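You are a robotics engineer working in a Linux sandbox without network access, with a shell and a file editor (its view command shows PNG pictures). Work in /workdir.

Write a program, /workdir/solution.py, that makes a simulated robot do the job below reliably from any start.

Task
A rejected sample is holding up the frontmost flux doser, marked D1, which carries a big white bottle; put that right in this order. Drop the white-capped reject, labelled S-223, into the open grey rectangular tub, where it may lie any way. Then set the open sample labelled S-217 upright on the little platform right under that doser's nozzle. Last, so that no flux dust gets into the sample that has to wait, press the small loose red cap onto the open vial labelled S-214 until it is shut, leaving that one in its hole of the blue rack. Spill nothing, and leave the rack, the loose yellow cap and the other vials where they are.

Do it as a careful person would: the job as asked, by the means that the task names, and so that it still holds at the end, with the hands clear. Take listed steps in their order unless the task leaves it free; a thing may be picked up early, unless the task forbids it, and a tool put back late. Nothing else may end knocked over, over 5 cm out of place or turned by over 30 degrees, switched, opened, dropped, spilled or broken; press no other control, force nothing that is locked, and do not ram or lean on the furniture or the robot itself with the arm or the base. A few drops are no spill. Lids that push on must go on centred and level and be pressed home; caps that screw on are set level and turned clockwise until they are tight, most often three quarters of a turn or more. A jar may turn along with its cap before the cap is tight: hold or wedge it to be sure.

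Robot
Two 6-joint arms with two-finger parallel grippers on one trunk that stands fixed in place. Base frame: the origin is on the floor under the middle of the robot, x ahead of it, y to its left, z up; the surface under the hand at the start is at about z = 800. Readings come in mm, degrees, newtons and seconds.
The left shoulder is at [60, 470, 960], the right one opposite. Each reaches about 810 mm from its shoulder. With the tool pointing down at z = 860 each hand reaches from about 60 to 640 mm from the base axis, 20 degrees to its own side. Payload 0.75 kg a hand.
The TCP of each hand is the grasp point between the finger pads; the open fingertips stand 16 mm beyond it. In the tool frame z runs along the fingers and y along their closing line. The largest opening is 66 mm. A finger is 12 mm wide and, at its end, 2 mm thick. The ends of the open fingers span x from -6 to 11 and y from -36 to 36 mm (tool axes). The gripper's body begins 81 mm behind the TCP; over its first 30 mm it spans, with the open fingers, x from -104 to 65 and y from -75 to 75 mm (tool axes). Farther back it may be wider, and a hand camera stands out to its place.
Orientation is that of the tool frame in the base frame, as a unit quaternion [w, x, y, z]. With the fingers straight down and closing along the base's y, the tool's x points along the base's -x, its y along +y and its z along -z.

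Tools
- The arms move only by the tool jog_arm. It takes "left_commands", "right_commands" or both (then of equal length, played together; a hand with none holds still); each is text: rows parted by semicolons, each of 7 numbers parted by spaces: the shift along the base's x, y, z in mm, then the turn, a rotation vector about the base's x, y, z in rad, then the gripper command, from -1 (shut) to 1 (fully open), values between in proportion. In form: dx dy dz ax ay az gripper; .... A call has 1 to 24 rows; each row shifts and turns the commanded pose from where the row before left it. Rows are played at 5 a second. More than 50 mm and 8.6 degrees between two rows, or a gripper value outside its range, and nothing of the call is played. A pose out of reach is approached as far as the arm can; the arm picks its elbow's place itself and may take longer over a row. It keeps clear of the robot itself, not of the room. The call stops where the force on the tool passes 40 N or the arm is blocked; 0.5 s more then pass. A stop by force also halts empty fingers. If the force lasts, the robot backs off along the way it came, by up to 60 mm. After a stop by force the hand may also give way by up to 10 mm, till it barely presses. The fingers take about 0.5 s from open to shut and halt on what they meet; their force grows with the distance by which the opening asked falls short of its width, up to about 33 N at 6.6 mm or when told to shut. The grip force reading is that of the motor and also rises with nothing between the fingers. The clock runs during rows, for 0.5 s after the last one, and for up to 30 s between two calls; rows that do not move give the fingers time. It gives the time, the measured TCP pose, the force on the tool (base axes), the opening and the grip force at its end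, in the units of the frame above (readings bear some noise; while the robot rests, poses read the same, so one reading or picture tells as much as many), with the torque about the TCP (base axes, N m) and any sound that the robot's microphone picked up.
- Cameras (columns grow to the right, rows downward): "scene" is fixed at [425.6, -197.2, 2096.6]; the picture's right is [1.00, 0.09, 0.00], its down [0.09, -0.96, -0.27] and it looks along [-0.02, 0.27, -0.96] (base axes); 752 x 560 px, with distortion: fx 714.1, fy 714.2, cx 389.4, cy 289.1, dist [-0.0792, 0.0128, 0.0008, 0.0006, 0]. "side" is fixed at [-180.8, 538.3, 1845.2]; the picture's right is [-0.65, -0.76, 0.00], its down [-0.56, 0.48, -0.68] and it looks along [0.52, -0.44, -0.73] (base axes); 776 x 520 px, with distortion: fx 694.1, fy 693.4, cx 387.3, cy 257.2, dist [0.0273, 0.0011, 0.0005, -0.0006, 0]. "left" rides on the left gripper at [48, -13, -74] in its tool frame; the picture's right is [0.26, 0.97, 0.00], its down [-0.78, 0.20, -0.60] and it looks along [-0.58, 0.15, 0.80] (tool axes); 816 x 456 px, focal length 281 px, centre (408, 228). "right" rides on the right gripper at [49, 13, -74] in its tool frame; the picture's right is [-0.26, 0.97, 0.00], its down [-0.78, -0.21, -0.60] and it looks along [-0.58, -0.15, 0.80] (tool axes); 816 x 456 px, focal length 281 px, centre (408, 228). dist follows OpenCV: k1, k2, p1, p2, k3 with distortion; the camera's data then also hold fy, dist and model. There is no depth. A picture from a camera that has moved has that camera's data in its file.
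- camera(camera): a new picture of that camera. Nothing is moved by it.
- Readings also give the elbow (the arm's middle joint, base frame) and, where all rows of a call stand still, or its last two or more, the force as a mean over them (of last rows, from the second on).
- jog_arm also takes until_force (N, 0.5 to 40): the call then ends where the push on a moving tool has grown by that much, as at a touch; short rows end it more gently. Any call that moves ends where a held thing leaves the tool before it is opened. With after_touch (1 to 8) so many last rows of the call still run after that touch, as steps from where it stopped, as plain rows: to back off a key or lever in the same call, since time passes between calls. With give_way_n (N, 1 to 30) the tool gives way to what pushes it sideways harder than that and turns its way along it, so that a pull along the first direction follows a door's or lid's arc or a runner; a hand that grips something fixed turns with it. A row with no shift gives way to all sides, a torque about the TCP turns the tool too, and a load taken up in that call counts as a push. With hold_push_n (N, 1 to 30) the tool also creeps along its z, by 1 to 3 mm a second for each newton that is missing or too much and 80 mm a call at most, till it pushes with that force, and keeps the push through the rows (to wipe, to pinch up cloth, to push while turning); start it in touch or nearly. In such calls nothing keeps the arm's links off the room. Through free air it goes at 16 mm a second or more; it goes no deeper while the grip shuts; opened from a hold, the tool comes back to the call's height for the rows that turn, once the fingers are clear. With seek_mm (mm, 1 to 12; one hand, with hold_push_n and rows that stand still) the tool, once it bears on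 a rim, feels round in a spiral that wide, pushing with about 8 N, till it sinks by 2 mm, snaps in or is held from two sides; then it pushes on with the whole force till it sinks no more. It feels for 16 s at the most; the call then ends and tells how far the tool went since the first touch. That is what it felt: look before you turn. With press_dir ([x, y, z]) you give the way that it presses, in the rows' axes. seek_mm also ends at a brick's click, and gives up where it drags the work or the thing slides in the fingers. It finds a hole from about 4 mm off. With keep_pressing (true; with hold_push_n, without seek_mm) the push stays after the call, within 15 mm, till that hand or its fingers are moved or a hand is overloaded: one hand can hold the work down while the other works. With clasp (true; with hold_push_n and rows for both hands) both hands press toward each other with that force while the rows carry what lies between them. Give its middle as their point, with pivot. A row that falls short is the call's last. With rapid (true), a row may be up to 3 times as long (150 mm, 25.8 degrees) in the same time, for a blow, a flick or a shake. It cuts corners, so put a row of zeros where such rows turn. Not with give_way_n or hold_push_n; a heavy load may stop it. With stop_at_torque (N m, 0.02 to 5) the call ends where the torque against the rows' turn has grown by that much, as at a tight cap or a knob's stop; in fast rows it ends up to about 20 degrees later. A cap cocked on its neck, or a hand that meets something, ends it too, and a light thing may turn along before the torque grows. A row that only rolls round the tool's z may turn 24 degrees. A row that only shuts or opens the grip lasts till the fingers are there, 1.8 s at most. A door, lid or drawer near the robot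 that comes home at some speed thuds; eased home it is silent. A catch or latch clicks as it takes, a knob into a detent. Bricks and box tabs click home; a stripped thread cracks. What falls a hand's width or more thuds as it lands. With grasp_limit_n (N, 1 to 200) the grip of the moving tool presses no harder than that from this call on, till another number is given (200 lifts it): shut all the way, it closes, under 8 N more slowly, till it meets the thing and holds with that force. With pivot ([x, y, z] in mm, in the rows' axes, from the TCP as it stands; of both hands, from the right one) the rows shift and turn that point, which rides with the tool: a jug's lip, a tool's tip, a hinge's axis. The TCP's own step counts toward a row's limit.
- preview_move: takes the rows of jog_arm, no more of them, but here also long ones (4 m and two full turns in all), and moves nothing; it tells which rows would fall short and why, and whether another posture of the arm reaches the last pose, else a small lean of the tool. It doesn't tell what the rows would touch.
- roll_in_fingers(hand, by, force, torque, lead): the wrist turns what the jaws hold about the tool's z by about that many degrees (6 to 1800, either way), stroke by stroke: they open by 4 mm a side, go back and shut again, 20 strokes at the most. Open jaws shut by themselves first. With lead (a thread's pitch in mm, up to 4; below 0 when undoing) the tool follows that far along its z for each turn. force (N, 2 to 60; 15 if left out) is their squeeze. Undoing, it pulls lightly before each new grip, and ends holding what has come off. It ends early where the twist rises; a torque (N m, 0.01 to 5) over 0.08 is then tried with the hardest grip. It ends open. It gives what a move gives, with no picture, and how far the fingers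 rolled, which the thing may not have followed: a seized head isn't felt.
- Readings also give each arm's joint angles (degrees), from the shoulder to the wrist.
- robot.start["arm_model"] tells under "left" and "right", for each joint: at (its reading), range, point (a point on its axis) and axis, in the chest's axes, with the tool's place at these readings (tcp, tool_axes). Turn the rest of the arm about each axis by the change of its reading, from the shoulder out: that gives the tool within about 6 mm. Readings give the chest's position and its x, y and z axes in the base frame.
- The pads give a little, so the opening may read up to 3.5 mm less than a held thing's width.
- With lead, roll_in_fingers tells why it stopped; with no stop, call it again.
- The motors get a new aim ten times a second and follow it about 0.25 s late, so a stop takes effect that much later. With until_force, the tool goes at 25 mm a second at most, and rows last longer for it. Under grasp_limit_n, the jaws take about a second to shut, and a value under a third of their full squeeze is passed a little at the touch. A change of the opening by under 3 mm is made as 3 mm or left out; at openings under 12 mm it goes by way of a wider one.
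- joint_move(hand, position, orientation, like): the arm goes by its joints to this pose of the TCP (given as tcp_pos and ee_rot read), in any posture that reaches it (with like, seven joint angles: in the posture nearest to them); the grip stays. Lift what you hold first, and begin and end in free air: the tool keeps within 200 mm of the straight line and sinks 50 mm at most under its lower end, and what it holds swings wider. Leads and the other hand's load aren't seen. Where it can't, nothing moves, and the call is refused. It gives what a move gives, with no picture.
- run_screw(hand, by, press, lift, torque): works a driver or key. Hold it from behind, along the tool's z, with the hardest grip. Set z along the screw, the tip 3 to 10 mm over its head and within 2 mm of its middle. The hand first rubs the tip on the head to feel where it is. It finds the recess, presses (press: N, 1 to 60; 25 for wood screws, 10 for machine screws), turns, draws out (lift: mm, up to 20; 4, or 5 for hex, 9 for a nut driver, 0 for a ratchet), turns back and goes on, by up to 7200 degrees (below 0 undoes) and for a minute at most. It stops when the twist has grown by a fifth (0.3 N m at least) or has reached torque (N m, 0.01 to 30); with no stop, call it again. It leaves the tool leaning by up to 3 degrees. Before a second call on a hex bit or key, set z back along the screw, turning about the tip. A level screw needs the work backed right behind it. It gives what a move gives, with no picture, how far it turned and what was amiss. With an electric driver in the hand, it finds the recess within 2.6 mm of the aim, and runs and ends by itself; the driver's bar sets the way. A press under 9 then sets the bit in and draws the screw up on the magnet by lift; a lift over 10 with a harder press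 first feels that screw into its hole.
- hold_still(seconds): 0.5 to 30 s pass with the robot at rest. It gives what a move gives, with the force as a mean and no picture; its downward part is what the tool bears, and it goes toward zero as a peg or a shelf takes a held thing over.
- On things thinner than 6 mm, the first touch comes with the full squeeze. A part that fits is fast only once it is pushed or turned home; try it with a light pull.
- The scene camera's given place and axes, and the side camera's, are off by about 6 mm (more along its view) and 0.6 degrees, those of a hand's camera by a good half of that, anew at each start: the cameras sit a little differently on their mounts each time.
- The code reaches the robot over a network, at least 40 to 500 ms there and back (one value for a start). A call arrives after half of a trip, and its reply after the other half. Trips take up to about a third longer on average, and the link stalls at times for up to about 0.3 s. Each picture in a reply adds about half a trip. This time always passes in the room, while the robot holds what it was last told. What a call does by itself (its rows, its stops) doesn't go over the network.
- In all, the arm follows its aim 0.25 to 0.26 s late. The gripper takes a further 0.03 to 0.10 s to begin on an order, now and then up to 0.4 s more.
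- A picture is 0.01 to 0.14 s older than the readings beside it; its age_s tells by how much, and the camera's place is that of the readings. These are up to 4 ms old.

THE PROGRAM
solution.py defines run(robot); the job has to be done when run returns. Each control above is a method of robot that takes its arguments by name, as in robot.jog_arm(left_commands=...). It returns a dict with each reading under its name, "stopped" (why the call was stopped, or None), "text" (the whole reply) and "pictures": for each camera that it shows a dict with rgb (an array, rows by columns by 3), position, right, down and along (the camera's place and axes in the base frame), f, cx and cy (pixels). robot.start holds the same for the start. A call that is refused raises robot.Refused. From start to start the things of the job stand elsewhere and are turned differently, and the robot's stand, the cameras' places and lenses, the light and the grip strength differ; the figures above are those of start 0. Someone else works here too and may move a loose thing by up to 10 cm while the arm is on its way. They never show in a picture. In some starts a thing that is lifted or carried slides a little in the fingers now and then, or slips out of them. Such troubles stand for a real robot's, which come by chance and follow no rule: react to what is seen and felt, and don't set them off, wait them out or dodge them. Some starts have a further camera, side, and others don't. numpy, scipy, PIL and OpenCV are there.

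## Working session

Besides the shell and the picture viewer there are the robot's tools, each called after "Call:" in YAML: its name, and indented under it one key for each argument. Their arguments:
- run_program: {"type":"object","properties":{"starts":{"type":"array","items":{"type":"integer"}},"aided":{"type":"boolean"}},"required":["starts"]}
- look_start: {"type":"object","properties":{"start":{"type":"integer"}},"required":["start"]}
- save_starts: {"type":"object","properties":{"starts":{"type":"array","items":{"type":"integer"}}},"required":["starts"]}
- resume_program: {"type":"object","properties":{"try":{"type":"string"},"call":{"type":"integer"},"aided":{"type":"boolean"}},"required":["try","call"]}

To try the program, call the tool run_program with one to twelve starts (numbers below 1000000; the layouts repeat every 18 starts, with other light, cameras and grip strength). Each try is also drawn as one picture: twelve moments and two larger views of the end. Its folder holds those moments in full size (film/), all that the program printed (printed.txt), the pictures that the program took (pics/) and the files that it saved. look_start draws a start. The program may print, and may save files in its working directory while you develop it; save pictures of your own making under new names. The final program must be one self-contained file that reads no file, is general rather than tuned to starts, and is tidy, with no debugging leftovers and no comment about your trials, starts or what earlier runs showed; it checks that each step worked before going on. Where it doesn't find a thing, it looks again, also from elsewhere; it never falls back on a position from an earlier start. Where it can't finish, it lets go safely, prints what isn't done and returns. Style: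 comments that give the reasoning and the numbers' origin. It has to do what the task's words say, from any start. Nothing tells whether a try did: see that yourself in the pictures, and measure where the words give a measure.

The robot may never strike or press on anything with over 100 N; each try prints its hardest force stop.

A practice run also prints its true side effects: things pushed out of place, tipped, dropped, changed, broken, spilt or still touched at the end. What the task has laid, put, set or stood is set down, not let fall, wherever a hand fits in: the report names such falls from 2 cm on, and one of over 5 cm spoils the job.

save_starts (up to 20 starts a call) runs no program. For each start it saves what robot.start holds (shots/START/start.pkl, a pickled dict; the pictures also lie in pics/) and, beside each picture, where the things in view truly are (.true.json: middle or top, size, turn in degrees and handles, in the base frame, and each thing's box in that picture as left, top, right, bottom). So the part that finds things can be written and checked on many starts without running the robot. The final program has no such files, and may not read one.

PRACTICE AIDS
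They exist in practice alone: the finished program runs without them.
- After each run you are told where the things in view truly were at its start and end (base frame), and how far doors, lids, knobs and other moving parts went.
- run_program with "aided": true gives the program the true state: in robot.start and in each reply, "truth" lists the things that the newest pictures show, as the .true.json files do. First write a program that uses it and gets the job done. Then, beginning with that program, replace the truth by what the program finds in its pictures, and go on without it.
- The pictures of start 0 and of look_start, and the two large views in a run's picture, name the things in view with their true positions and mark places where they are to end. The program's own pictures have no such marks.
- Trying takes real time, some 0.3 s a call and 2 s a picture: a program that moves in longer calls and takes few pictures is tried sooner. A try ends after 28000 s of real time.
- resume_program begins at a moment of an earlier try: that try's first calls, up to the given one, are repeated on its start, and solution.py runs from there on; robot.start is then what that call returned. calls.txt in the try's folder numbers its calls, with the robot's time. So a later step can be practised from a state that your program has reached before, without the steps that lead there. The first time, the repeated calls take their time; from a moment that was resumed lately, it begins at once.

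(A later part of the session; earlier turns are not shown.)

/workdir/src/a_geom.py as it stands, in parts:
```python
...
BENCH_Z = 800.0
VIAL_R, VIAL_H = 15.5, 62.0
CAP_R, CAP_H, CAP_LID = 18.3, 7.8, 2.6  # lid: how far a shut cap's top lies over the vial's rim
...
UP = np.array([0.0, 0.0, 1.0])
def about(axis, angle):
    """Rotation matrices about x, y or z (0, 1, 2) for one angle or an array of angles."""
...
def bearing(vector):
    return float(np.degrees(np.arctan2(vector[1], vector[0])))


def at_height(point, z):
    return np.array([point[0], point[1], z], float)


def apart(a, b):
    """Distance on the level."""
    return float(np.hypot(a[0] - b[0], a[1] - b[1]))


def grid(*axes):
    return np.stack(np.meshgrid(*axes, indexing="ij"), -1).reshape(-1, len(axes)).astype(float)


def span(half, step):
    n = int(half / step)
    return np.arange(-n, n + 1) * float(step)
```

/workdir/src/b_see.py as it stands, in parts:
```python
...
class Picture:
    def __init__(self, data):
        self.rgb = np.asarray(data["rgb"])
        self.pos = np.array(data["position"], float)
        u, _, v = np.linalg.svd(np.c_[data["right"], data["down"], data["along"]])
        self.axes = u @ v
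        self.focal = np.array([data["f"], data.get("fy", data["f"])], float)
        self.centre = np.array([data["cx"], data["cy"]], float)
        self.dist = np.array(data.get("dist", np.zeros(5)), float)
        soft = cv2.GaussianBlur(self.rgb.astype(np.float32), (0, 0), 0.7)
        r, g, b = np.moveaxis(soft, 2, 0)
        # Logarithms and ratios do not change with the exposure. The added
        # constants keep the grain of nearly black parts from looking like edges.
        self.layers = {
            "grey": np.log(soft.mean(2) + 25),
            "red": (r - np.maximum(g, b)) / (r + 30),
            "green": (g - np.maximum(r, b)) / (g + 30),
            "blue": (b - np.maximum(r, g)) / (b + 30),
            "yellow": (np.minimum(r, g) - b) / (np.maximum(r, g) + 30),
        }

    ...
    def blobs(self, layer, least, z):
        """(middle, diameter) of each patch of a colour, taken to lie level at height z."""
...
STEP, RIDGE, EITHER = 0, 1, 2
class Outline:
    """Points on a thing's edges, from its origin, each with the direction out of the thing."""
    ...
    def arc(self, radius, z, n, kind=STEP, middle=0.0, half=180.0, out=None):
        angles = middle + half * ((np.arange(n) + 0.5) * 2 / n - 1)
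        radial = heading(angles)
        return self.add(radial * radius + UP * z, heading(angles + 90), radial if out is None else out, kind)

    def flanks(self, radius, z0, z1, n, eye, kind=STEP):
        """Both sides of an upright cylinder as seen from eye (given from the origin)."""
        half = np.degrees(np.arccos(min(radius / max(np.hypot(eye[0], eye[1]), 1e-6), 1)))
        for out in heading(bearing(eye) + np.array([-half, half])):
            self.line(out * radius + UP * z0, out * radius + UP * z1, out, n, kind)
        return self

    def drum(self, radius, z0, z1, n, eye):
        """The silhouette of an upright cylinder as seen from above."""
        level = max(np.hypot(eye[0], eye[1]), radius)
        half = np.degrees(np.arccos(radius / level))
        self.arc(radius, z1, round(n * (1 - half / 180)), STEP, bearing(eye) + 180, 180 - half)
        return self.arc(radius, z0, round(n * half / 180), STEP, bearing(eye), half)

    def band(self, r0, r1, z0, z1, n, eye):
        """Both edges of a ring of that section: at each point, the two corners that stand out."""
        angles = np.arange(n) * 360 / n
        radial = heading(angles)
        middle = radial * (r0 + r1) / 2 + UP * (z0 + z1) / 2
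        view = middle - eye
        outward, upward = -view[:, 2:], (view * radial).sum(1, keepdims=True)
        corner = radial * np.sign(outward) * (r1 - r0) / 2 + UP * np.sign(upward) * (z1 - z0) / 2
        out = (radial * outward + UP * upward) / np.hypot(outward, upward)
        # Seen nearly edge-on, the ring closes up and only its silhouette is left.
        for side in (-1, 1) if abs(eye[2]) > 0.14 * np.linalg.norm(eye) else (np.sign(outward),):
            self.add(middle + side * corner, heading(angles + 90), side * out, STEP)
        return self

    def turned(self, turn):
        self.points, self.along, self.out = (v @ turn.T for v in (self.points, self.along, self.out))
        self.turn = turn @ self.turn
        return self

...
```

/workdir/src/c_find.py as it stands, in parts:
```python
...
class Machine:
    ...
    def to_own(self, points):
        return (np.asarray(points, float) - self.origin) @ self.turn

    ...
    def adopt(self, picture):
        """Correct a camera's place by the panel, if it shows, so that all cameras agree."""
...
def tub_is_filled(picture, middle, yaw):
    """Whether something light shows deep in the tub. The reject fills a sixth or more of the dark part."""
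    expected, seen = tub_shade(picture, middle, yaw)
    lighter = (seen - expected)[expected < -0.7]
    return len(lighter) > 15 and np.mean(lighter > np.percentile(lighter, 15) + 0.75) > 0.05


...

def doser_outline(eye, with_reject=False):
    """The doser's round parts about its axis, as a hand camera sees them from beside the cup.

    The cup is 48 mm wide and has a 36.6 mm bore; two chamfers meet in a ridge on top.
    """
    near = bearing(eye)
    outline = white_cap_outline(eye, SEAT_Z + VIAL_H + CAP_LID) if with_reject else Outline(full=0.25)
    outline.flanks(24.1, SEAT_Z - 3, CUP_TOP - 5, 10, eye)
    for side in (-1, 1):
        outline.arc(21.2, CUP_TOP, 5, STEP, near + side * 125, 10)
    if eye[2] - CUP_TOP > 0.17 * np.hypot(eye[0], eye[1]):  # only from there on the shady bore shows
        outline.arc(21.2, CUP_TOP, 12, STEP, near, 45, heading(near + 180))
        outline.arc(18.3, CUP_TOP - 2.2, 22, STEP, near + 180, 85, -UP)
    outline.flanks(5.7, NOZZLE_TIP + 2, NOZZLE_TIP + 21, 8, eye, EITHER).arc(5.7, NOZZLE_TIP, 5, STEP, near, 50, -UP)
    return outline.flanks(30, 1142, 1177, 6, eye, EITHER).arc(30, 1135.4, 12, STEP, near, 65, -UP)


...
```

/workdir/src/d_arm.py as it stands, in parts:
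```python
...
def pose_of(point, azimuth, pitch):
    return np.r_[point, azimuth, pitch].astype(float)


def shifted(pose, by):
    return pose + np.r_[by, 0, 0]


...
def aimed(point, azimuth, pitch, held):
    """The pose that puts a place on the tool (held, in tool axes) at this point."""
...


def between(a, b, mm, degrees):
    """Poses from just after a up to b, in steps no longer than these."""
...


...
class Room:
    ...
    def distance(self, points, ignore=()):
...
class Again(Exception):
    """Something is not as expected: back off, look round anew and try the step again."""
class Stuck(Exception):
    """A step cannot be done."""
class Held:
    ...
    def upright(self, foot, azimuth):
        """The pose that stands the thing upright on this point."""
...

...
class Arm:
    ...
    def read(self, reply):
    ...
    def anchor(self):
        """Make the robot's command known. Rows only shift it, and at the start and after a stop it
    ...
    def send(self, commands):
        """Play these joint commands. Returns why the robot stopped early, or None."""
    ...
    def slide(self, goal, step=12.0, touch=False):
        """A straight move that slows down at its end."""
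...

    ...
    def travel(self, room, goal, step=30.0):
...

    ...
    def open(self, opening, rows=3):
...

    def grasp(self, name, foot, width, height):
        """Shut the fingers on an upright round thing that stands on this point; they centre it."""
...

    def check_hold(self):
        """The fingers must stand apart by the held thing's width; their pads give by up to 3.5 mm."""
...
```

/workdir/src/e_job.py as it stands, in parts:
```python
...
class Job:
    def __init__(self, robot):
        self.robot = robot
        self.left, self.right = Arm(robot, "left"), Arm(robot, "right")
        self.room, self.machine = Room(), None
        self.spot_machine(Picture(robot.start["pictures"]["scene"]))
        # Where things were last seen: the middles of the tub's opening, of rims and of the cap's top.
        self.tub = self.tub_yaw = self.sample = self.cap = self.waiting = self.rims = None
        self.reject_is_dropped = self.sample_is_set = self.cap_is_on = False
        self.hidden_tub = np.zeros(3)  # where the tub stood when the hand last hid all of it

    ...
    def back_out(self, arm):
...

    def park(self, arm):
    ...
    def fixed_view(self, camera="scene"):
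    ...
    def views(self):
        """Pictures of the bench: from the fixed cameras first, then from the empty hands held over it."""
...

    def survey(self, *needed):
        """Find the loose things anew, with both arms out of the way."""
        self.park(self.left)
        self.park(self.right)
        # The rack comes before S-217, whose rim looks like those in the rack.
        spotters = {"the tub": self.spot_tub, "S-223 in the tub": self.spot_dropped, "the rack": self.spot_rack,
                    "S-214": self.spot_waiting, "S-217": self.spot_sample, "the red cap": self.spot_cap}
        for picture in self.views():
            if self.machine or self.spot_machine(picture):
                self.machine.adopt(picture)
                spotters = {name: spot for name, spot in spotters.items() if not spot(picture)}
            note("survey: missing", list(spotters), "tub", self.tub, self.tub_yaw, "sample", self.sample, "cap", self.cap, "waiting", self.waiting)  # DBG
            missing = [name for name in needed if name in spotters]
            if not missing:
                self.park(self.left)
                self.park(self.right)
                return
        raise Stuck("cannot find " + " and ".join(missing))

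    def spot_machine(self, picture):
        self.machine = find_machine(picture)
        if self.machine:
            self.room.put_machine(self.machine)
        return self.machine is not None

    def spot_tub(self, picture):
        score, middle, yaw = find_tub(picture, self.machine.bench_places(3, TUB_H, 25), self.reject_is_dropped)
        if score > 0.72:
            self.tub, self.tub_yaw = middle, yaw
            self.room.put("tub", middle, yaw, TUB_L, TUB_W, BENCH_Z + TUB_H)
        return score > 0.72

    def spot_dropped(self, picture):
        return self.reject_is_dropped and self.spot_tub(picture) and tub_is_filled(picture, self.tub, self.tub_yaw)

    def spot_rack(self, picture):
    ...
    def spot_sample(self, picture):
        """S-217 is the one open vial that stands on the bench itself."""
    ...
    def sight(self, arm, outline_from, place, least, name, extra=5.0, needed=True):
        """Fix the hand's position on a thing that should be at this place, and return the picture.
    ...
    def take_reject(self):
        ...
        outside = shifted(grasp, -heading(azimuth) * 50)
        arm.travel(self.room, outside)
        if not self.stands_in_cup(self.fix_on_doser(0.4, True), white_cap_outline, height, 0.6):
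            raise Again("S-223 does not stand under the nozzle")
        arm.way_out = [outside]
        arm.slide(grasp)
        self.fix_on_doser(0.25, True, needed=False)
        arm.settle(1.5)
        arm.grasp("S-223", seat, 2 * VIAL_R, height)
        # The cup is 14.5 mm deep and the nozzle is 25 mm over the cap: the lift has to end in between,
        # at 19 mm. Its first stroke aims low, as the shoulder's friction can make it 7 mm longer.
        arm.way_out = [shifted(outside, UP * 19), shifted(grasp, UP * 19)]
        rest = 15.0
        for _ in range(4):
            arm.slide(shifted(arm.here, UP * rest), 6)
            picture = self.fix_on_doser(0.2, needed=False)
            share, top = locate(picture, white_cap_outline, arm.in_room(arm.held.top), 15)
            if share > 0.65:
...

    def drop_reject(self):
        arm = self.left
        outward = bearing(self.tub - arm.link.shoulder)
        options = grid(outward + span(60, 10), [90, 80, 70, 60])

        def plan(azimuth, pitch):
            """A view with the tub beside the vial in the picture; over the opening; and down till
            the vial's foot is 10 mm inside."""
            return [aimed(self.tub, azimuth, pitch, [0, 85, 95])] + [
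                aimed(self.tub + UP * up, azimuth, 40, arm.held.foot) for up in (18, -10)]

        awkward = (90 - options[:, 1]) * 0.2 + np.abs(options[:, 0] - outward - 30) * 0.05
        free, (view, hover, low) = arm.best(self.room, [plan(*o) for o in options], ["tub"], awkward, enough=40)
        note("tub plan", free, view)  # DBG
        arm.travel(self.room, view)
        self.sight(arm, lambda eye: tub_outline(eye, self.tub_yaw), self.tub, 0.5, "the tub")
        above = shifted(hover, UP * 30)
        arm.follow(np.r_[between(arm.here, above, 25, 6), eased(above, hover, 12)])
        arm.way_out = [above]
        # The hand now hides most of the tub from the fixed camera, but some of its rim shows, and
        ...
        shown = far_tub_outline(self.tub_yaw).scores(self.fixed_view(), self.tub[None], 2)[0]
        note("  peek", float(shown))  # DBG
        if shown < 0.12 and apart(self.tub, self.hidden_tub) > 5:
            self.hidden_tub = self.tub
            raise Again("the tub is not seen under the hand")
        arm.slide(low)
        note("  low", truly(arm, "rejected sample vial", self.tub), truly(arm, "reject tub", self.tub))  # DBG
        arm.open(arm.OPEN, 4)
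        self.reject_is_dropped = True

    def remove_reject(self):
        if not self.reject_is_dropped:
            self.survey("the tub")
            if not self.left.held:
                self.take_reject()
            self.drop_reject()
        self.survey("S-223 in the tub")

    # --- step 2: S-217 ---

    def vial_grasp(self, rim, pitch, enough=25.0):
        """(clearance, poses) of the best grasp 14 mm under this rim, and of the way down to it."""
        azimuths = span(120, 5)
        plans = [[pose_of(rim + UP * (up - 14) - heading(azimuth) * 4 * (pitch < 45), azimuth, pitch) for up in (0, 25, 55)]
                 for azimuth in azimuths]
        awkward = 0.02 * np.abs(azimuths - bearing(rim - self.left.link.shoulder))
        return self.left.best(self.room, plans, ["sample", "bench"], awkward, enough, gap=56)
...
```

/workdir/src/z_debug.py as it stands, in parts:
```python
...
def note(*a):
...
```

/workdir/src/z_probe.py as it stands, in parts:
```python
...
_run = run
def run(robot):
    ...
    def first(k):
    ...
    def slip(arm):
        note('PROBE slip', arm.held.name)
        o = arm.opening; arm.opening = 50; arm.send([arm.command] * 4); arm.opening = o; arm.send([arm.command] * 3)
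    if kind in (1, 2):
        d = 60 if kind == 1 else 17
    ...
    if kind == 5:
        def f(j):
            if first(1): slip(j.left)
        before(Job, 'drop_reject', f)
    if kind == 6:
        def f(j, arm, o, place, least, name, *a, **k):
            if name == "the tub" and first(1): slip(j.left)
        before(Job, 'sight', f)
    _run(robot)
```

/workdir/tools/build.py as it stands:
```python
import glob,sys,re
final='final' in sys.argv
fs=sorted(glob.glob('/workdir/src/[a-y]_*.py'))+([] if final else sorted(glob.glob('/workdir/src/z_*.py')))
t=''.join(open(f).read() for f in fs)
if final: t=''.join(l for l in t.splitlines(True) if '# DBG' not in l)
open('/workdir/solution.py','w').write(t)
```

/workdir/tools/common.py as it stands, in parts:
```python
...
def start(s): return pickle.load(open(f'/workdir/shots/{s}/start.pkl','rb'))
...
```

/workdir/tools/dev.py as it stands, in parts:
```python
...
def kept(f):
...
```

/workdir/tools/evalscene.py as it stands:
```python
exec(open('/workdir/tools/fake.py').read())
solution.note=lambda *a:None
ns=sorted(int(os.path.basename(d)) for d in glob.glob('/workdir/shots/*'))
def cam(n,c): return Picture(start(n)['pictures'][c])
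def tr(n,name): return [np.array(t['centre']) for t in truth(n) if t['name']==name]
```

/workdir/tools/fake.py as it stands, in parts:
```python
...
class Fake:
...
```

View /workdir/view/a.png

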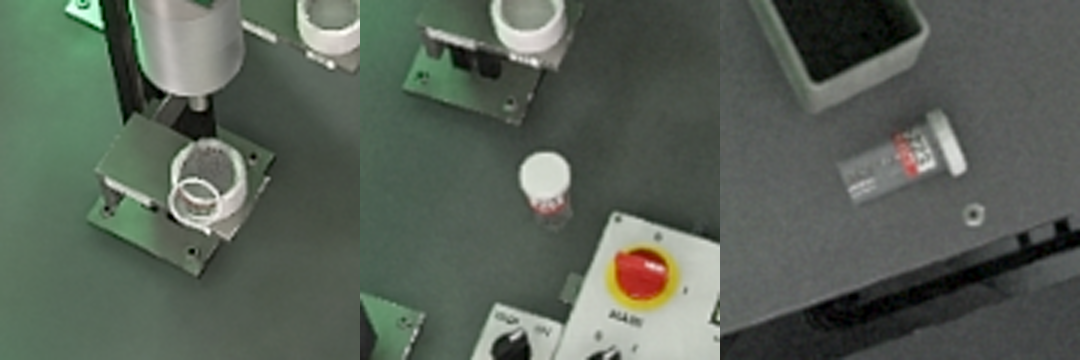

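```bash
cd /workdir && python3 - <<'E'
p='src/b_see.py'; s=open(p).read()
old=s[s.index("    def drum("):s.index("    def band(")]
new='''    def drum(self, radius, z0, z1, n, eye):
        """The silhouette of an upright cylinder: the far edge of the end that shows, the near edge of the other."""
        level = max(np.hypot(eye[0], eye[1]), radius)
        half, up = np.degrees(np.arccos(radius / level)), UP if eye[2] > z0 else -UP
        far, near = (z1, z0) if eye[2] > z0 else (z0, z1)
        steep = abs(eye[2]) > 0.5 * level
        self.arc(radius, far, round(n * (1 - half / 180)), STEP, bearing(eye) + 180, 180 - half, None if steep else up)
        return self.arc(radius, near, round(n * half / 180), STEP, bearing(eye), half, None if steep else -up)

'''
s=s.replace(old,new)
open(p,'w').write(s)

p='src/c_find.py'; s=open(p).read()
s=s.replace('''def doser_outline(''','''def fallen_outline(eye, turn):
    """The reject's cap and glass, from the middle of the cap's top, turned from upright."""
    eye = turn.T @ eye
    return Outline(full=0.4).drum(CAP_R, -CAP_H, 0, 36, eye).flanks(VIAL_R, -VIAL_H, -15, 4, eye, EITHER).turned(turn)


def find_fallen(picture, is_free):
    """(score, middle of the cap's top, turn) of the reject, standing or lying at a free place of the bench."""
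    lying = [(CAP_R, about(2, np.radians(yaw)) @ about(1, np.pi / 2)) for yaw in range(0, 360, 10)]
    fits = [(0.0, None, None)]
    for height, turn in [(VIAL_H + CAP_LID, np.eye(3))] + lying:
        for middle, size in picture.blobs("white", 0.6, BENCH_Z + height):
            if 12 < size < 55 and is_free(middle):
                near = middle + grid(span(21, 1.5), span(21, 1.5), [0])
                scores = fallen_outline(picture.pos - middle, turn).scores(picture, near)
                fits.append((scores.max(), near[scores.argmax()], turn))
    return max(fits, key=lambda fit: fit[0])


def doser_outline(''')
open(p,'w').write(s)

p='src/b_see.py'; s=open(p).read()
s=s.replace('''            "red": (r - np''','''            "white": np.log((soft.min(2) + 25) / (np.median(soft) + 25)),
            "red": (r - np''')
open(p,'w').write(s)
E
mv src/z_probe.py /tmp/w/z_probe.py; python3 tools/build.py; cd /tmp/w; cat > t5.py <<'E'
exec(open('/workdir/tools/evalscene.py').read())
def job(p):
    j=Job(Fake(0)); j.spot_machine(p); j.spot_tub(p); j.spot_rack(p); j.spot_sample(p); return j
def free(j): return lambda m: (lambda o:-520<o[0]<150 and -600<o[1]<250)(j.machine.to_own(m)) and j.room.distance(at_height(m,815)[None])[0]>0
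for n,c in ((9016,(709,304,831)),(10813,(268,-23,816)),(7215,(0,0,0))):
    f=sorted(glob.glob('/workdir/runs/030_start%d/k*fixed_view.pkl'%n))[-1]
    p,d=kept(f); j=job(p); t=time.time()
    s,top,turn=find_fallen(p,free(j)); print(n,c,round(s,2),top,None if turn is None else turn[:,2].round(2),round(time.time()-t,1))
for n in ns[::6]:
    p=cam(n,'scene'); j=job(p)
    s,top,turn=find_fallen(p,free(j)); print(n,round(s,2),None if top is None else j.machine.to_own(top).round(),end=' | ')
E
python3 t5.py
```

```text
9016 (709, 304, 831) 0.98 [700.5 296.8 864.6] [0. 0. 1.] 2.8
10813 (268, -23, 816) 0.89 [281.6 -57.6 818.3] [ 0.2 -1.   0. ] 3.1
7215 (0, 0, 0) 0.75 [632.6 521.2 818.3] [1. 0. 0.] 1.5
0 0.64 [ 58. 182. 818.] | 6 0.74 [-209. -527.  818.] | 12 0.72 [ -25. -510.  818.] | 18 0.78 [ 115. -324.  818.] | 24 0.64 [-103. -509.  818.] | 30 0.78 [-41. 256. 818.] | 36 0.73 [-112.  229.  818.] | 42 0.75 [-57. 232. 818.] | 48 0.72 [-117. -511.  818.] | 54 0.66 [  59. -474.  818.] | 994 0.79 [-161. -556.  818.] | 1018 0.7 [-108. -513.  818.] | 1042 0.68 [128. 127. 818.] | 1078 0.75 [ -67. -514.  818.] | 2005 0.75 [-138.  190.  818.] | 2011 0.65 [ 109. -522.  818.] | 2017 0.73 [  72. -518.  818.] | 3023 0.79 [-123.  226.  818.] | 3029 0.69 [-120. -502.  818.] | 3035 0.69 [  -7. -509.  818.] | 
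```

```bash
cd /workdir && python3 - <<'E'
p='src/c_find.py'; s=open(p).read()
old=s[s.index("def find_fallen("):s.index("def doser_outline(")]
new='''def find_fallen(picture, earlier, is_free):
    """(middle of the cap's top, turn) of the reject, standing or lying at a free place of the bench, or None.
    Other white things fit nearly as well, but they are also in the earlier picture."""
    lying = [(CAP_R, about(2, np.radians(yaw)) @ about(1, np.pi / 2)) for yaw in range(0, 360, 10)]
    best, found = 0.7, None
    for height, turn in [(VIAL_H + CAP_LID, np.eye(3))] + lying:
        for middle, size in picture.blobs("white", 0.6, BENCH_Z + height):
            if 12 < size < 55 and is_free(middle):
                near = middle + grid(span(21, 1.5), span(21, 1.5), [0])
                now, before = (fallen_outline(p.pos - middle, turn).scores(p, near) for p in (picture, earlier))
                if now.max() > max(best, before.max() + 0.25):
                    best, found = now.max(), (near[now.argmax()], turn)
    return found


'''
s=s.replace(old,new)
open(p,'w').write(s)

p='src/e_job.py'; s=open(p).read()
s=s.replace('''        self.spot_machine(Picture(robot.start["pictures"]["scene"]))
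''','''        self.first_view = Picture(robot.start["pictures"]["scene"])
        self.spot_machine(self.first_view)
''')
s=s.replace('''        self.tub = self.tub_yaw = self.sample = self.cap = self.waiting = self.rims = None
        self.reject_is_dropped = self.sample_is_set = self.cap_is_on = False
''','''        self.tub = self.tub_yaw = self.sample = self.cap = self.waiting = self.rims = self.fallen = None
        self.reject_was_taken = self.sample_is_set = self.cap_is_on = False
''')
old=s[s.index("    def survey("):s.index("    def spot_machine(")]
new='''    def look_for(self, *needed):
        """Find the loose things anew, with both arms out of the way. Returns those of the needed
        ones that no view shows."""
        self.park(self.left)
        self.park(self.right)
        # The rack comes before S-217, whose rim looks like those in the rack.
        spotters = {"the tub": self.spot_tub, "the rack": self.spot_rack, "S-214": self.spot_waiting,
                    "S-217": self.spot_sample, "the red cap": self.spot_cap}
        on_request = {"S-223 in the tub": self.spot_dropped, "S-223 on the bench": self.spot_fallen}
        spotters.update({name: on_request[name] for name in needed if name in on_request})
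        for picture in self.views():
            if self.machine or self.spot_machine(picture):
                self.machine.adopt(picture)
                spotters = {name: spot for name, spot in spotters.items() if not spot(picture)}
            note("survey: missing", [name for name in needed if name in spotters], "tub", self.tub, self.tub_yaw, "sample", self.sample, "cap", self.cap, "waiting", self.waiting)  # DBG
            if not spotters.keys() & needed:
                break
        self.park(self.left)
        self.park(self.right)
        return [name for name in needed if name in spotters]

    def survey(self, *needed):
        missing = self.look_for(*needed)
        if missing:
            raise Stuck("cannot find " + " and ".join(missing))

'''
s=s.replace(old,new)
s=s.replace("TUB_H, 25), self.reject_is_dropped)","TUB_H, 25), self.reject_was_taken)")
s=s.replace('''        return self.reject_is_dropped and self.spot_tub(picture) and tub_is_filled(picture, self.tub, self.tub_yaw)
''','''        return self.spot_tub(picture) and tub_is_filled(picture, self.tub, self.tub_yaw)

    def spot_fallen(self, picture):
        def is_free(place):
            return apart(place, self.left.link.shoulder) < 750 and self.room.distance(place[None], ["sample"])[0] > 0

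        self.fallen = find_fallen(picture, self.first_view, is_free)
        note("fallen", self.fallen and (self.fallen[0], self.fallen[1][:, 2]))  # DBG
        return self.fallen is not None
''')
s=s.replace('''        arm.grasp("S-223", seat, 2 * VIAL_R, height)
''','''        self.reject_was_taken = True
        arm.grasp("S-223", seat, 2 * VIAL_R, height)
''')
old=s[s.index("    def drop_reject("):s.index("        awkward = (90 - options")]
new='''    def take_fallen(self):
        """Take the reject from the bench: by its cap if it stands, across its glass if it lies."""
        arm, (top, turn) = self.left, self.fallen
        if turn[2, 2] > 0.5:
            middle, width, height = top - UP * 5, 2 * CAP_R, VIAL_H + CAP_LID
            options = grid(span(120, 10), [90, 75, 60, 45, 30])
        else:  # the fingertips stay 5 mm over the bench
            middle, width, height = at_height(top - turn[:, 2] * 33, BENCH_Z + 21), 2 * VIAL_R, 2 * CAP_R
            options = grid(bearing(turn[:, 2]) + grid(span(180, 180), span(12, 12)).sum(1), [90, 75, 60, 45])
        plans = [[pose_of(middle + UP * up, azimuth, pitch) for up in (0, 25, 70)] for azimuth, pitch in options]
        awkward = np.abs(options[:, 0] - bearing(middle - arm.link.shoulder)) * 0.02 + (90 - options[:, 1]) * 0.1
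        free, (grasp, hover, view) = arm.best(self.room, plans, ["bench", "sample"], awkward, gap=56)
        note("fallen plan", free, grasp)  # DBG
        if free < 3:
            raise Stuck("there is no room to take S-223 from the bench")
        arm.open(56, 1)
        arm.travel(self.room, view)
        self.sight(arm, lambda eye: fallen_outline(eye, turn), top, 0.5, "S-223", extra=10)
        arm.way_out = [view]
        arm.slide(hover)
        self.sight(arm, lambda eye: fallen_outline(eye, turn), top, 0.5, "S-223", needed=False)
        arm.slide(grasp, 6, touch=True)
        arm.grasp("S-223", at_height(middle, BENCH_Z), width, height)
        self.back_out(arm)

    def drop_reject(self):
        arm, held = self.left, self.left.held
        outward = bearing(self.tub - arm.link.shoulder)
        options = grid(outward + span(60, 10), [90, 80, 70, 60])
        depth = 10 if held.height > VIAL_H else -5  # held lying, it could meet the rim

        def plan(azimuth, pitch):
            """A view with the tub beside the vial in the picture; over the opening; and down till
            the vial's foot is inside. At a pitch of 40 the hand's camera stays over the rim."""
            return [aimed(self.tub, azimuth, pitch, [0, 85, 95])] + [
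                aimed(self.tub + UP * up, azimuth, max(held.pitch, 40), held.foot) for up in (18, -depth)]

'''
s=s.replace(old,new)
old=s[s.index("        self.reject_is_dropped = True\n"):s.index("    # --- step 2")]
new='''
    def remove_reject(self):
        """If the reject has slipped from the fingers, it is in the tub, on the bench or back in its cup."""
        slipped = self.reject_was_taken and not self.left.held
        if slipped and not self.look_for("S-223 in the tub"):
            return
        self.survey("the tub")
        if slipped and not self.look_for("S-223 on the bench"):
            self.take_fallen()
        if not self.left.held:
            self.take_reject()
        self.drop_reject()
        if self.look_for("S-223 in the tub"):
            raise Again("S-223 is not seen in the tub")

'''
s=s.replace(old,new)
open(p,'w').write(s)
E
grep -n "reject_is_dropped" src/*.py; python3 tools/build.py; cd /tmp/w; cat > t5.py <<'E'
exec(open('/workdir/tools/evalscene.py').read())
for n,c in ((9016,(709,304,831)),(10813,(268,-23,816)),(7215,(0,0,0))):
    F=sorted(glob.glob('/workdir/runs/030_start%d/k*fixed_view.pkl'%n))
    p,d=kept(F[-1]); j=Job(Fake(0)); j.first_view=kept(F[0])[0]; j.spot_machine(p); j.spot_tub(p); j.spot_rack(p); t=time.time()
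    print(n,c,j.spot_fallen(p),j.fallen and (j.fallen[0],j.fallen[1][:,2]),time.time()-t)
E
python3 t5.py
```

```text
9016 (709, 304, 831) True (array([700.5, 296.8, 864.6]), array([0., 0., 1.])) 6.954401969909668
10813 (268, -23, 816) True (array([281.6, -57.6, 818.3]), array([ 0.2, -1. ,  0. ])) 5.83018684387207
7215 (0, 0, 0) False None 5.598694324493408
```

```bash
cd /workdir && python3 - <<'E'
s=open('/tmp/w/z_probe.py').read()
s=s.replace("arm.send([arm.command] * 3)\n","arm.send([arm.command] * 3); arm.anchor(); arm.check_hold(); raise Again('stopped')\n")
s=s.replace("    _run(robot)\n",'''    if kind in (7, 8, 9):
        old = Arm.follow
        def follow(arm, poses, touch=False):
            if arm.held and arm.held.name == "S-223" and len(poses) > 12 and first(1):
                old(arm, poses[:int(len(poses) * {7: .3, 8: .5, 9: .65}[kind])]); arm.q = arm.q
                note('PROBE at', arm.here); slip(arm)
            if kind == 7 and arm.held and arm.held.name == "S-217" and first(2):
                old(arm, between(arm.here, shifted(arm.here, UP * 12), 4, 4)); slip(arm)
            if kind == 8 and arm.held and arm.held.name == "the red cap" and first(2):
                old(arm, between(arm.here, shifted(arm.here, UP * 18), 4, 4)); slip(arm)
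            return old(arm, poses, touch)
        Arm.follow = follow
    _run(robot)
''')
open('src/z_probe.py','w').write(s)
E
python3 tools/build.py; python3 -c "
for k,l in ((4,15),(5,16),(6,13),(7,3),(8,9),(9,11)): print(k*1800+l, end=' ')"
```

```text
7215 9016 10813 12603 14409 16211 
```

Call:
run_program:
  starts: [7215,9016,10813,12603,14409,16211]
  aided: true

```text
start 7215: the program ran to its end; ended at 510 s after 155 calls; force stops 0; side effects: none; picture: runs/031_start7215/film.png
truly, at the start (base frame, mm): rejected sample vial middle [706.0, 320.0, 1026.0], turned -90.0 degrees; reject tub middle [360.0, 1.0, 856.0], turned -179.0 degrees; sample vial middle [287.0, 85.0, 831.0], turned 75.0 degrees; first doser stand top [706.0, 320.0, 995.0], turned -90.0 degrees; sample vial middle [555.0, -172.0, 835.0], turned -90.0 degrees; front mixer cup middle [481.0, 433.0, 1206.0], turned to 0.0 degrees (shut 0.0, open 360.0); front mixer clamp middle [471.0, 434.0, 1268.0], turned to 0.0 degrees (shut 0.0, open 155.0); front clamp shoe middle [471.0, 453.0, 1273.0], slid to -0.0 (shut 0.0, open 4.0); vial cap middle [350.0, -300.0, 804.0], turned -90.0 degrees; jar lid middle [569.0, -475.0, 859.0], turned -90.0 degrees; jar lid middle [569.0, -390.0, 859.0], turned -90.0 degrees; reset switch middle [521.0, 278.0, 860.0], turned to 60.0 degrees (shut 0.0, open 60.0); limestone jar middle [569.0, -475.0, 831.0], turned -90.0 degrees; iron ore jar middle [569.0, -390.0, 831.0], turned -90.0 degrees; vial cap middle [555.0, -256.0, 865.0], turned -90.0 degrees; vial cap middle [706.0, 320.0, 1056.0], turned -90.0 degrees
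truly, at the end (base frame, mm): rejected sample vial middle [705.0, 320.0, 1026.0], turned -90.0 degrees; reject tub middle [360.0, 1.0, 856.0], turned -179.0 degrees; sample vial middle [287.0, 85.0, 831.0], turned 75.0 degrees; first doser stand top [706.0, 320.0, 995.0], turned -90.0 degrees; sample vial middle [555.0, -172.0, 835.0], turned -90.0 degrees; front mixer cup middle [481.0, 433.0, 1206.0], turned to 0.0 degrees (shut 0.0, open 360.0); front clamp shoe middle [471.0, 453.0, 1273.0], slid to -0.0 (shut 0.0, open 4.0); front mixer clamp middle [471.0, 434.0, 1268.0], turned to 0.0 degrees (shut 0.0, open 155.0); vial cap middle [350.0, -300.0, 804.0], turned -90.0 degrees
truly, parts that move: front mixer cup turns from 0 (shut) to 360 (open) degrees: 0 at the start, 0 to 0 on the way, 0 at the end; front mixer clamp turns from 0 (shut) to 155 (open) degrees: 0 at the start, 0 to 0 on the way, 0 at the end; front clamp shoe slides from 0 (shut) to 4 (open) mm: -0 at the start, -0 to -0 on the way, -0 at the end; reset switch turns from 0 (shut) to 60 (open) degrees: 60 at the start, 60 to 60 on the way, 60 at the end; main switch turns from 0 (shut) to 90 (open) degrees: 90 at the start, 90 to 90 on the way, 90 at the end; extraction switch turns from 0 (shut) to 60 (open) degrees: 60 at the start, 60 to 60 on the way, 60 at the end; doser dial turns from 0 (shut) to 135 (open) degrees: 0 at the start, 0 to 0 on the way, 0 at the end; grams dial turns from 0 (shut) to 100 (open) degrees: 0 at the start, 0 to 0 on the way, 0 at the end
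Stopped: S-223 is not seen where it was. Not done: drop S-223 into the tub; set S-217 under D1's nozzle; shut S-214 with the red cap.

start 9016: the program ran to its end; ended at 127 s after 47 calls; force stops 0; side effects: none; picture: runs/031_start9016/film.png
truly, at the start (base frame, mm): rejected sample vial middle [756.0, 320.0, 1026.0], turned -90.0 degrees; reject tub middle [458.0, 22.0, 856.0], turned 104.0 degrees; sample vial middle [331.0, 57.0, 831.0], turned -24.0 degrees; first doser stand top [756.0, 320.0, 995.0], turned -90.0 degrees; sample vial middle [512.0, -172.0, 835.0], turned -90.0 degrees; front mixer cup middle [532.0, 433.0, 1206.0], turned to 0.0 degrees (shut 0.0, open 360.0); front mixer clamp middle [521.0, 434.0, 1268.0], turned to 0.0 degrees (shut 0.0, open 155.0); jar lid middle [526.0, -475.0, 859.0], turned -90.0 degrees; jar lid middle [526.0, -390.0, 859.0], turned -90.0 degrees; limestone jar middle [526.0, -475.0, 831.0], turned -90.0 degrees; vial cap middle [400.0, -300.0, 804.0], turned -90.0 degrees; iron ore jar middle [526.0, -390.0, 831.0], turned -90.0 degrees; vial cap middle [512.0, -256.0, 865.0], turned -90.0 degrees; dosed sample vial middle [512.0, -256.0, 835.0], turned -90.0 degrees; reset switch middle [571.0, 278.0, 860.0], turned to 60.0 degrees (shut 0.0, open 60.0)
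truly, at the end (base frame, mm): rejected sample vial middle [708.0, 304.0, 831.0], turned -90.0 degrees; reject tub middle [458.0, 22.0, 856.0], turned 104.0 degrees; sample vial middle [331.0, 57.0, 831.0], turned -24.0 degrees; first doser stand top [756.0, 320.0, 995.0], turned -90.0 degrees; sample vial middle [512.0, -172.0, 835.0], turned -90.0 degrees; front mixer cup middle [532.0, 433.0, 1206.0], turned to 0.0 degrees (shut 0.0, open 360.0); front mixer clamp middle [521.0, 434.0, 1268.0], turned to 0.0 degrees (shut 0.0, open 155.0); jar lid middle [526.0, -475.0, 859.0], turned -90.0 degrees; jar lid middle [526.0, -390.0, 859.0], turned -90.0 degrees; limestone jar middle [526.0, -475.0, 831.0], turned -90.0 degrees; vial cap middle [400.0, -300.0, 804.0], turned -90.0 degrees
truly, parts that move: front mixer cup turns from 0 (shut) to 360 (open) degrees: 0 at the start, 0 to 0 on the way, 0 at the end; front mixer clamp turns from 0 (shut) to 155 (open) degrees: 0 at the start, 0 to 0 on the way, 0 at the end; reset switch turns from 0 (shut) to 60 (open) degrees: 60 at the start, 60 to 60 on the way, 60 at the end; main switch turns from 0 (shut) to 90 (open) degrees: 90 at the start, 90 to 90 on the way, 90 at the end; extraction switch turns from 0 (shut) to 60 (open) degrees: 60 at the start, 60 to 60 on the way, 60 at the end; doser dial turns from 0 (shut) to 135 (open) degrees: 0 at the start, 0 to 0 on the way, 0 at the end; grams dial turns from 0 (shut) to 100 (open) degrees: 0 at the start, 0 to 0 on the way, 0 at the end; dose button slides from 0 (shut) to 4 (open) mm: -0 at the start, -0 to -0 on the way, -0 at the end
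Stopped: there is no room to take S-223 from the bench. Not done: drop S-223 into the tub; set S-217 under D1's nozzle; shut S-214 with the red cap.

start 10813: the program ran to its end; ended at 136 s after 47 calls; force stops 0; side effects: none; picture: runs/031_start10813/film.png
truly, at the start (base frame, mm): rejected sample vial middle [706.0, 220.0, 1026.0], turned -90.0 degrees; reject tub middle [356.0, -14.0, 856.0], turned -173.0 degrees; sample vial middle [419.0, 105.0, 831.0], turned -120.0 degrees; first doser stand top [706.0, 220.0, 995.0], turned -90.0 degrees; sample vial middle [557.0, -272.0, 835.0], turned -90.0 degrees; front mixer cup middle [481.0, 333.0, 1206.0], turned to 0.0 degrees (shut 0.0, open 360.0); front clamp shoe middle [471.0, 353.0, 1273.0], slid to -0.0 (shut 0.0, open 4.0); front mixer clamp middle [471.0, 334.0, 1268.0], turned to 0.0 degrees (shut 0.0, open 155.0); vial cap middle [350.0, -400.0, 804.0], turned -90.0 degrees; jar lid middle [571.0, -490.0, 859.0], turned -90.0 degrees; vial cap middle [557.0, -356.0, 865.0], turned -90.0 degrees; jar lid middle [571.0, -575.0, 859.0], turned -90.0 degrees; iron ore jar middle [571.0, -490.0, 831.0], turned -90.0 degrees; dosed sample vial middle [557.0, -356.0, 835.0], turned -90.0 degrees; limestone jar middle [571.0, -575.0, 831.0], turned -90.0 degrees
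truly, at the end (base frame, mm): rejected sample vial middle [272.0, -22.0, 816.0], turned -179.0 degrees; reject tub middle [356.0, -14.0, 856.0], turned -173.0 degrees; sample vial middle [419.0, 105.0, 831.0], turned -120.0 degrees; first doser stand top [706.0, 220.0, 995.0], turned -90.0 degrees; sample vial middle [557.0, -272.0, 835.0], turned -90.0 degrees; front clamp shoe middle [471.0, 353.0, 1273.0], slid to -0.0 (shut 0.0, open 4.0); front mixer cup middle [481.0, 333.0, 1206.0], turned to 0.0 degrees (shut 0.0, open 360.0); front mixer clamp middle [471.0, 334.0, 1268.0], turned to 0.0 degrees (shut 0.0, open 155.0); vial cap middle [350.0, -400.0, 804.0], turned -90.0 degrees; jar lid middle [571.0, -490.0, 859.0], turned -90.0 degrees
truly, parts that move: front mixer cup turns from 0 (shut) to 360 (open) degrees: 0 at the start, 0 to 0 on the way, 0 at the end; front clamp shoe slides from 0 (shut) to 4 (open) mm: -0 at the start, -0 to -0 on the way, -0 at the end; front mixer clamp turns from 0 (shut) to 155 (open) degrees: 0 at the start, 0 to 0 on the way, 0 at the end; reset switch turns from 0 (shut) to 60 (open) degrees: 60 at the start, 60 to 60 on the way, 60 at the end; main switch turns from 0 (shut) to 90 (open) degrees: 90 at the start, 90 to 90 on the way, 90 at the end; extraction switch turns from 0 (shut) to 60 (open) degrees: 60 at the start, 60 to 60 on the way, 60 at the end; doser dial turns from 0 (shut) to 135 (open) degrees: 0 at the start, 0 to 0 on the way, 0 at the end; grams dial turns from 0 (shut) to 100 (open) degrees: 0 at the start, 0 to 0 on the way, 0 at the end
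Stopped: there is no room to take S-223 from the bench. Not done: drop S-223 into the tub; set S-217 under D1's nozzle; shut S-214 with the red cap.

start 12603: the program ran to its end; ended at 734 s after 282 calls; force stops 3, the hardest at 64 N; side effects: none; picture: runs/031_start12603/film.png
truly, at the start (base frame, mm): rejected sample vial middle [706.0, 220.0, 1026.0], turned -90.0 degrees; reject tub middle [350.0, -71.0, 856.0], turned -57.0 degrees; sample vial middle [401.0, 72.0, 831.0], turned -36.0 degrees; first doser stand top [706.0, 220.0, 995.0], turned -90.0 degrees; sample vial middle [546.0, -272.0, 835.0], turned -90.0 degrees; front mixer cup middle [481.0, 333.0, 1206.0], turned to 0.0 degrees (shut 0.0, open 360.0); front mixer clamp middle [471.0, 334.0, 1268.0], turned to 0.0 degrees (shut 0.0, open 155.0); vial cap middle [350.0, -400.0, 804.0], turned -90.0 degrees; jar lid middle [560.0, -490.0, 859.0], turned -90.0 degrees; vial cap middle [546.0, -356.0, 865.0], turned -90.0 degrees; jar lid middle [560.0, -575.0, 859.0], turned -90.0 degrees; iron ore jar middle [560.0, -490.0, 831.0], turned -90.0 degrees; dosed sample vial middle [546.0, -356.0, 835.0], turned -90.0 degrees; limestone jar middle [560.0, -575.0, 831.0], turned -90.0 degrees; small vial rack middle [567.0, -335.0, 821.0], turned -90.0 degrees
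truly, at the end (base frame, mm): rejected sample vial middle [611.0, 215.0, 816.0], turned 45.0 degrees; reject tub middle [350.0, -71.0, 856.0], turned -57.0 degrees; sample vial middle [704.0, 221.0, 1026.0], turned 22.0 degrees; first doser stand top [706.0, 220.0, 995.0], turned -90.0 degrees; sample vial middle [546.0, -272.0, 835.0], turned -86.0 degrees; front mixer cup middle [481.0, 333.0, 1206.0], turned to 0.0 degrees (shut 0.0, open 360.0); front mixer clamp middle [471.0, 334.0, 1268.0], turned to 0.0 degrees (shut 0.0, open 155.0); vial cap middle [350.0, -400.0, 804.0], turned -90.0 degrees; jar lid middle [560.0, -490.0, 859.0], turned -90.0 degrees; jar lid middle [560.0, -575.0, 859.0], turned -90.0 degrees; vial cap middle [546.0, -356.0, 865.0], turned -90.0 degrees
truly, parts that move: front mixer cup turns from 0 (shut) to 360 (open) degrees: 0 at the start, 0 to 0 on the way, 0 at the end; front mixer clamp turns from 0 (shut) to 155 (open) degrees: 0 at the start, 0 to 0 on the way, 0 at the end; reset switch turns from 0 (shut) to 60 (open) degrees: 60 at the start, 60 to 60 on the way, 60 at the end; extraction switch turns from 0 (shut) to 60 (open) degrees: 60 at the start, 60 to 60 on the way, 60 at the end; main switch turns from 0 (shut) to 90 (open) degrees: 90 at the start, 90 to 90 on the way, 90 at the end; doser dial turns from 0 (shut) to 135 (open) degrees: 0 at the start, 0 to 0 on the way, 0 at the end; grams dial turns from 0 (shut) to 100 (open) degrees: 0 at the start, 0 to 0 on the way, 0 at the end; dose button slides from 0 (shut) to 4 (open) mm: -0 at the start, -0 to -0 on the way, -0 at the end
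Done.

start 14409: the program ran to its end; ended at 508 s after 167 calls; force stops 0; side effects: none; picture: runs/031_start14409/film.png
truly, at the start (base frame, mm): rejected sample vial middle [706.0, 320.0, 1026.0], turned -90.0 degrees; reject tub middle [381.0, 31.0, 856.0], turned 42.0 degrees; sample vial middle [294.0, 177.0, 831.0], turned -43.0 degrees; first doser stand top [706.0, 320.0, 995.0], turned -90.0 degrees; sample vial middle [423.0, -172.0, 835.0], turned -90.0 degrees; front mixer cup middle [481.0, 433.0, 1206.0], turned to 0.0 degrees (shut 0.0, open 360.0); front mixer clamp middle [471.0, 434.0, 1268.0], turned to 0.0 degrees (shut 0.0, open 155.0); front clamp shoe middle [471.0, 453.0, 1273.0], slid to -0.0 (shut 0.0, open 4.0); jar lid middle [437.0, -475.0, 859.0], turned -90.0 degrees; jar lid middle [437.0, -390.0, 859.0], turned -90.0 degrees; limestone jar middle [437.0, -475.0, 831.0], turned -90.0 degrees; iron ore jar middle [437.0, -390.0, 831.0], turned -90.0 degrees; vial cap middle [423.0, -256.0, 865.0], turned -90.0 degrees; vial cap middle [350.0, -300.0, 804.0], turned -90.0 degrees; dosed sample vial middle [423.0, -256.0, 835.0], turned -90.0 degrees; sample spoon middle [472.0, -565.0, 807.0], turned 0.0 degrees
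truly, at the end (base frame, mm): rejected sample vial middle [394.0, 156.0, 816.0], turned -141.0 degrees; reject tub middle [381.0, 31.0, 856.0], turned 42.0 degrees; sample vial middle [294.0, 177.0, 831.0], turned -43.0 degrees; first doser stand top [706.0, 320.0, 995.0], turned -90.0 degrees; sample vial middle [423.0, -172.0, 835.0], turned -90.0 degrees; front mixer cup middle [481.0, 433.0, 1206.0], turned to 0.0 degrees (shut 0.0, open 360.0); front clamp shoe middle [471.0, 453.0, 1273.0], slid to -0.0 (shut 0.0, open 4.0); front mixer clamp middle [471.0, 434.0, 1268.0], turned to 0.0 degrees (shut 0.0, open 155.0); jar lid middle [437.0, -475.0, 859.0], turned -90.0 degrees; jar lid middle [437.0, -390.0, 859.0], turned -90.0 degrees; limestone jar middle [437.0, -475.0, 831.0], turned -90.0 degrees; iron ore jar middle [437.0, -390.0, 831.0], turned -90.0 degrees; sponge middle [452.0, -650.0, 816.0]; vial cap middle [350.0, -300.0, 804.0], turned -90.0 degrees; vial cap middle [423.0, -256.0, 865.0], turned -90.0 degrees; sample spoon middle [472.0, -565.0, 807.0], turned 0.0 degrees
truly, parts that move: front mixer cup turns from 0 (shut) to 360 (open) degrees: 0 at the start, 0 to 0 on the way, 0 at the end; front mixer clamp turns from 0 (shut) to 155 (open) degrees: 0 at the start, 0 to 0 on the way, 0 at the end; front clamp shoe slides from 0 (shut) to 4 (open) mm: -0 at the start, -0 to -0 on the way, -0 at the end; main switch turns from 0 (shut) to 90 (open) degrees: 90 at the start, 90 to 90 on the way, 90 at the end; reset switch turns from 0 (shut) to 60 (open) degrees: 60 at the start, 60 to 60 on the way, 60 at the end; extraction switch turns from 0 (shut) to 60 (open) degrees: 60 at the start, 60 to 60 on the way, 60 at the end; doser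 dial turns from 0 (shut) to 135 (open) degrees: 0 at the start, 0 to 0 on the way, 0 at the end; grams dial turns from 0 (shut) to 100 (open) degrees: 0 at the start, 0 to 0 on the way, 0 at the end
Stopped: the tub is not seen under the hand. Not done: drop S-223 into the tub; set S-217 under D1's nozzle; shut S-214 with the red cap.

start 16211: the program ran to its end; ended at 446 s after 172 calls; force stops 1, the hardest at 52 N; side effects: sample/cap was dropped, not set down; picture: runs/031_start16211/film.png
truly, at the start (base frame, mm): rejected sample vial middle [706.0, 370.0, 1026.0], turned -90.0 degrees; reject tub middle [447.0, 64.0, 856.0], turned 91.0 degrees; sample vial middle [374.0, 229.0, 831.0], turned 14.0 degrees; first doser stand top [706.0, 370.0, 995.0], turned -90.0 degrees; sample vial middle [435.0, -122.0, 835.0], turned -90.0 degrees; front clamp shoe middle [471.0, 503.0, 1273.0], slid to -0.0 (shut 0.0, open 4.0); front mixer clamp middle [471.0, 484.0, 1268.0], turned to 0.0 degrees (shut 0.0, open 155.0); front mixer cup middle [481.0, 483.0, 1206.0], turned to 0.0 degrees (shut 0.0, open 360.0); jar lid middle [449.0, -425.0, 859.0], turned -90.0 degrees; jar lid middle [449.0, -340.0, 859.0], turned -90.0 degrees; limestone jar middle [449.0, -425.0, 831.0], turned -90.0 degrees; iron ore jar middle [449.0, -340.0, 831.0], turned -90.0 degrees; sponge middle [464.0, -600.0, 816.0]; sample spoon middle [484.0, -515.0, 807.0], turned 0.0 degrees; vial cap middle [435.0, -206.0, 865.0], turned -90.0 degrees; vial cap middle [350.0, -250.0, 804.0], turned -90.0 degrees
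truly, at the end (base frame, mm): rejected sample vial middle [454.0, 54.0, 840.0], turned 36.0 degrees; reject tub middle [446.0, 63.0, 856.0], turned 93.0 degrees; sample vial middle [707.0, 371.0, 1026.0], turned 9.0 degrees; first doser stand top [706.0, 370.0, 995.0], turned -90.0 degrees; sample vial middle [435.0, -122.0, 835.0], turned -90.0 degrees; front mixer cup middle [481.0, 483.0, 1206.0], turned to 0.0 degrees (shut 0.0, open 360.0); front mixer clamp middle [471.0, 484.0, 1268.0], turned to 0.0 degrees (shut 0.0, open 155.0); front clamp shoe middle [471.0, 503.0, 1273.0], slid to -0.0 (shut 0.0, open 4.0); jar lid middle [449.0, -425.0, 859.0], turned -90.0 degrees; limestone jar middle [449.0, -425.0, 831.0], turned -90.0 degrees; sponge middle [464.0, -600.0, 816.0]; jar lid middle [449.0, -340.0, 859.0], turned -90.0 degrees; sample spoon middle [484.0, -515.0, 807.0], turned 0.0 degrees; iron ore jar middle [449.0, -340.0, 831.0], turned -90.0 degrees; reset switch middle [521.0, 328.0, 860.0], turned to 60.0 degrees (shut 0.0, open 60.0)
truly, parts that move: front clamp shoe slides from 0 (shut) to 4 (open) mm: -0 at the start, -0 to -0 on the way, -0 at the end; front mixer clamp turns from 0 (shut) to 155 (open) degrees: 0 at the start, 0 to 0 on the way, 0 at the end; front mixer cup turns from 0 (shut) to 360 (open) degrees: 0 at the start, 0 to 0 on the way, 0 at the end; reset switch turns from 0 (shut) to 60 (open) degrees: 60 at the start, 60 to 60 on the way, 60 at the end; main switch turns from 0 (shut) to 90 (open) degrees: 90 at the start, 90 to 90 on the way, 90 at the end; extraction switch turns from 0 (shut) to 60 (open) degrees: 60 at the start, 60 to 60 on the way, 60 at the end; doser dial turns from 0 (shut) to 135 (open)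 degrees: 0 at the start, 0 to 0 on the way, 0 at the end; grams dial turns from 0 (shut) to 100 (open) degrees: 0 at the start, 0 to 0 on the way, 0 at the end
Done.
```

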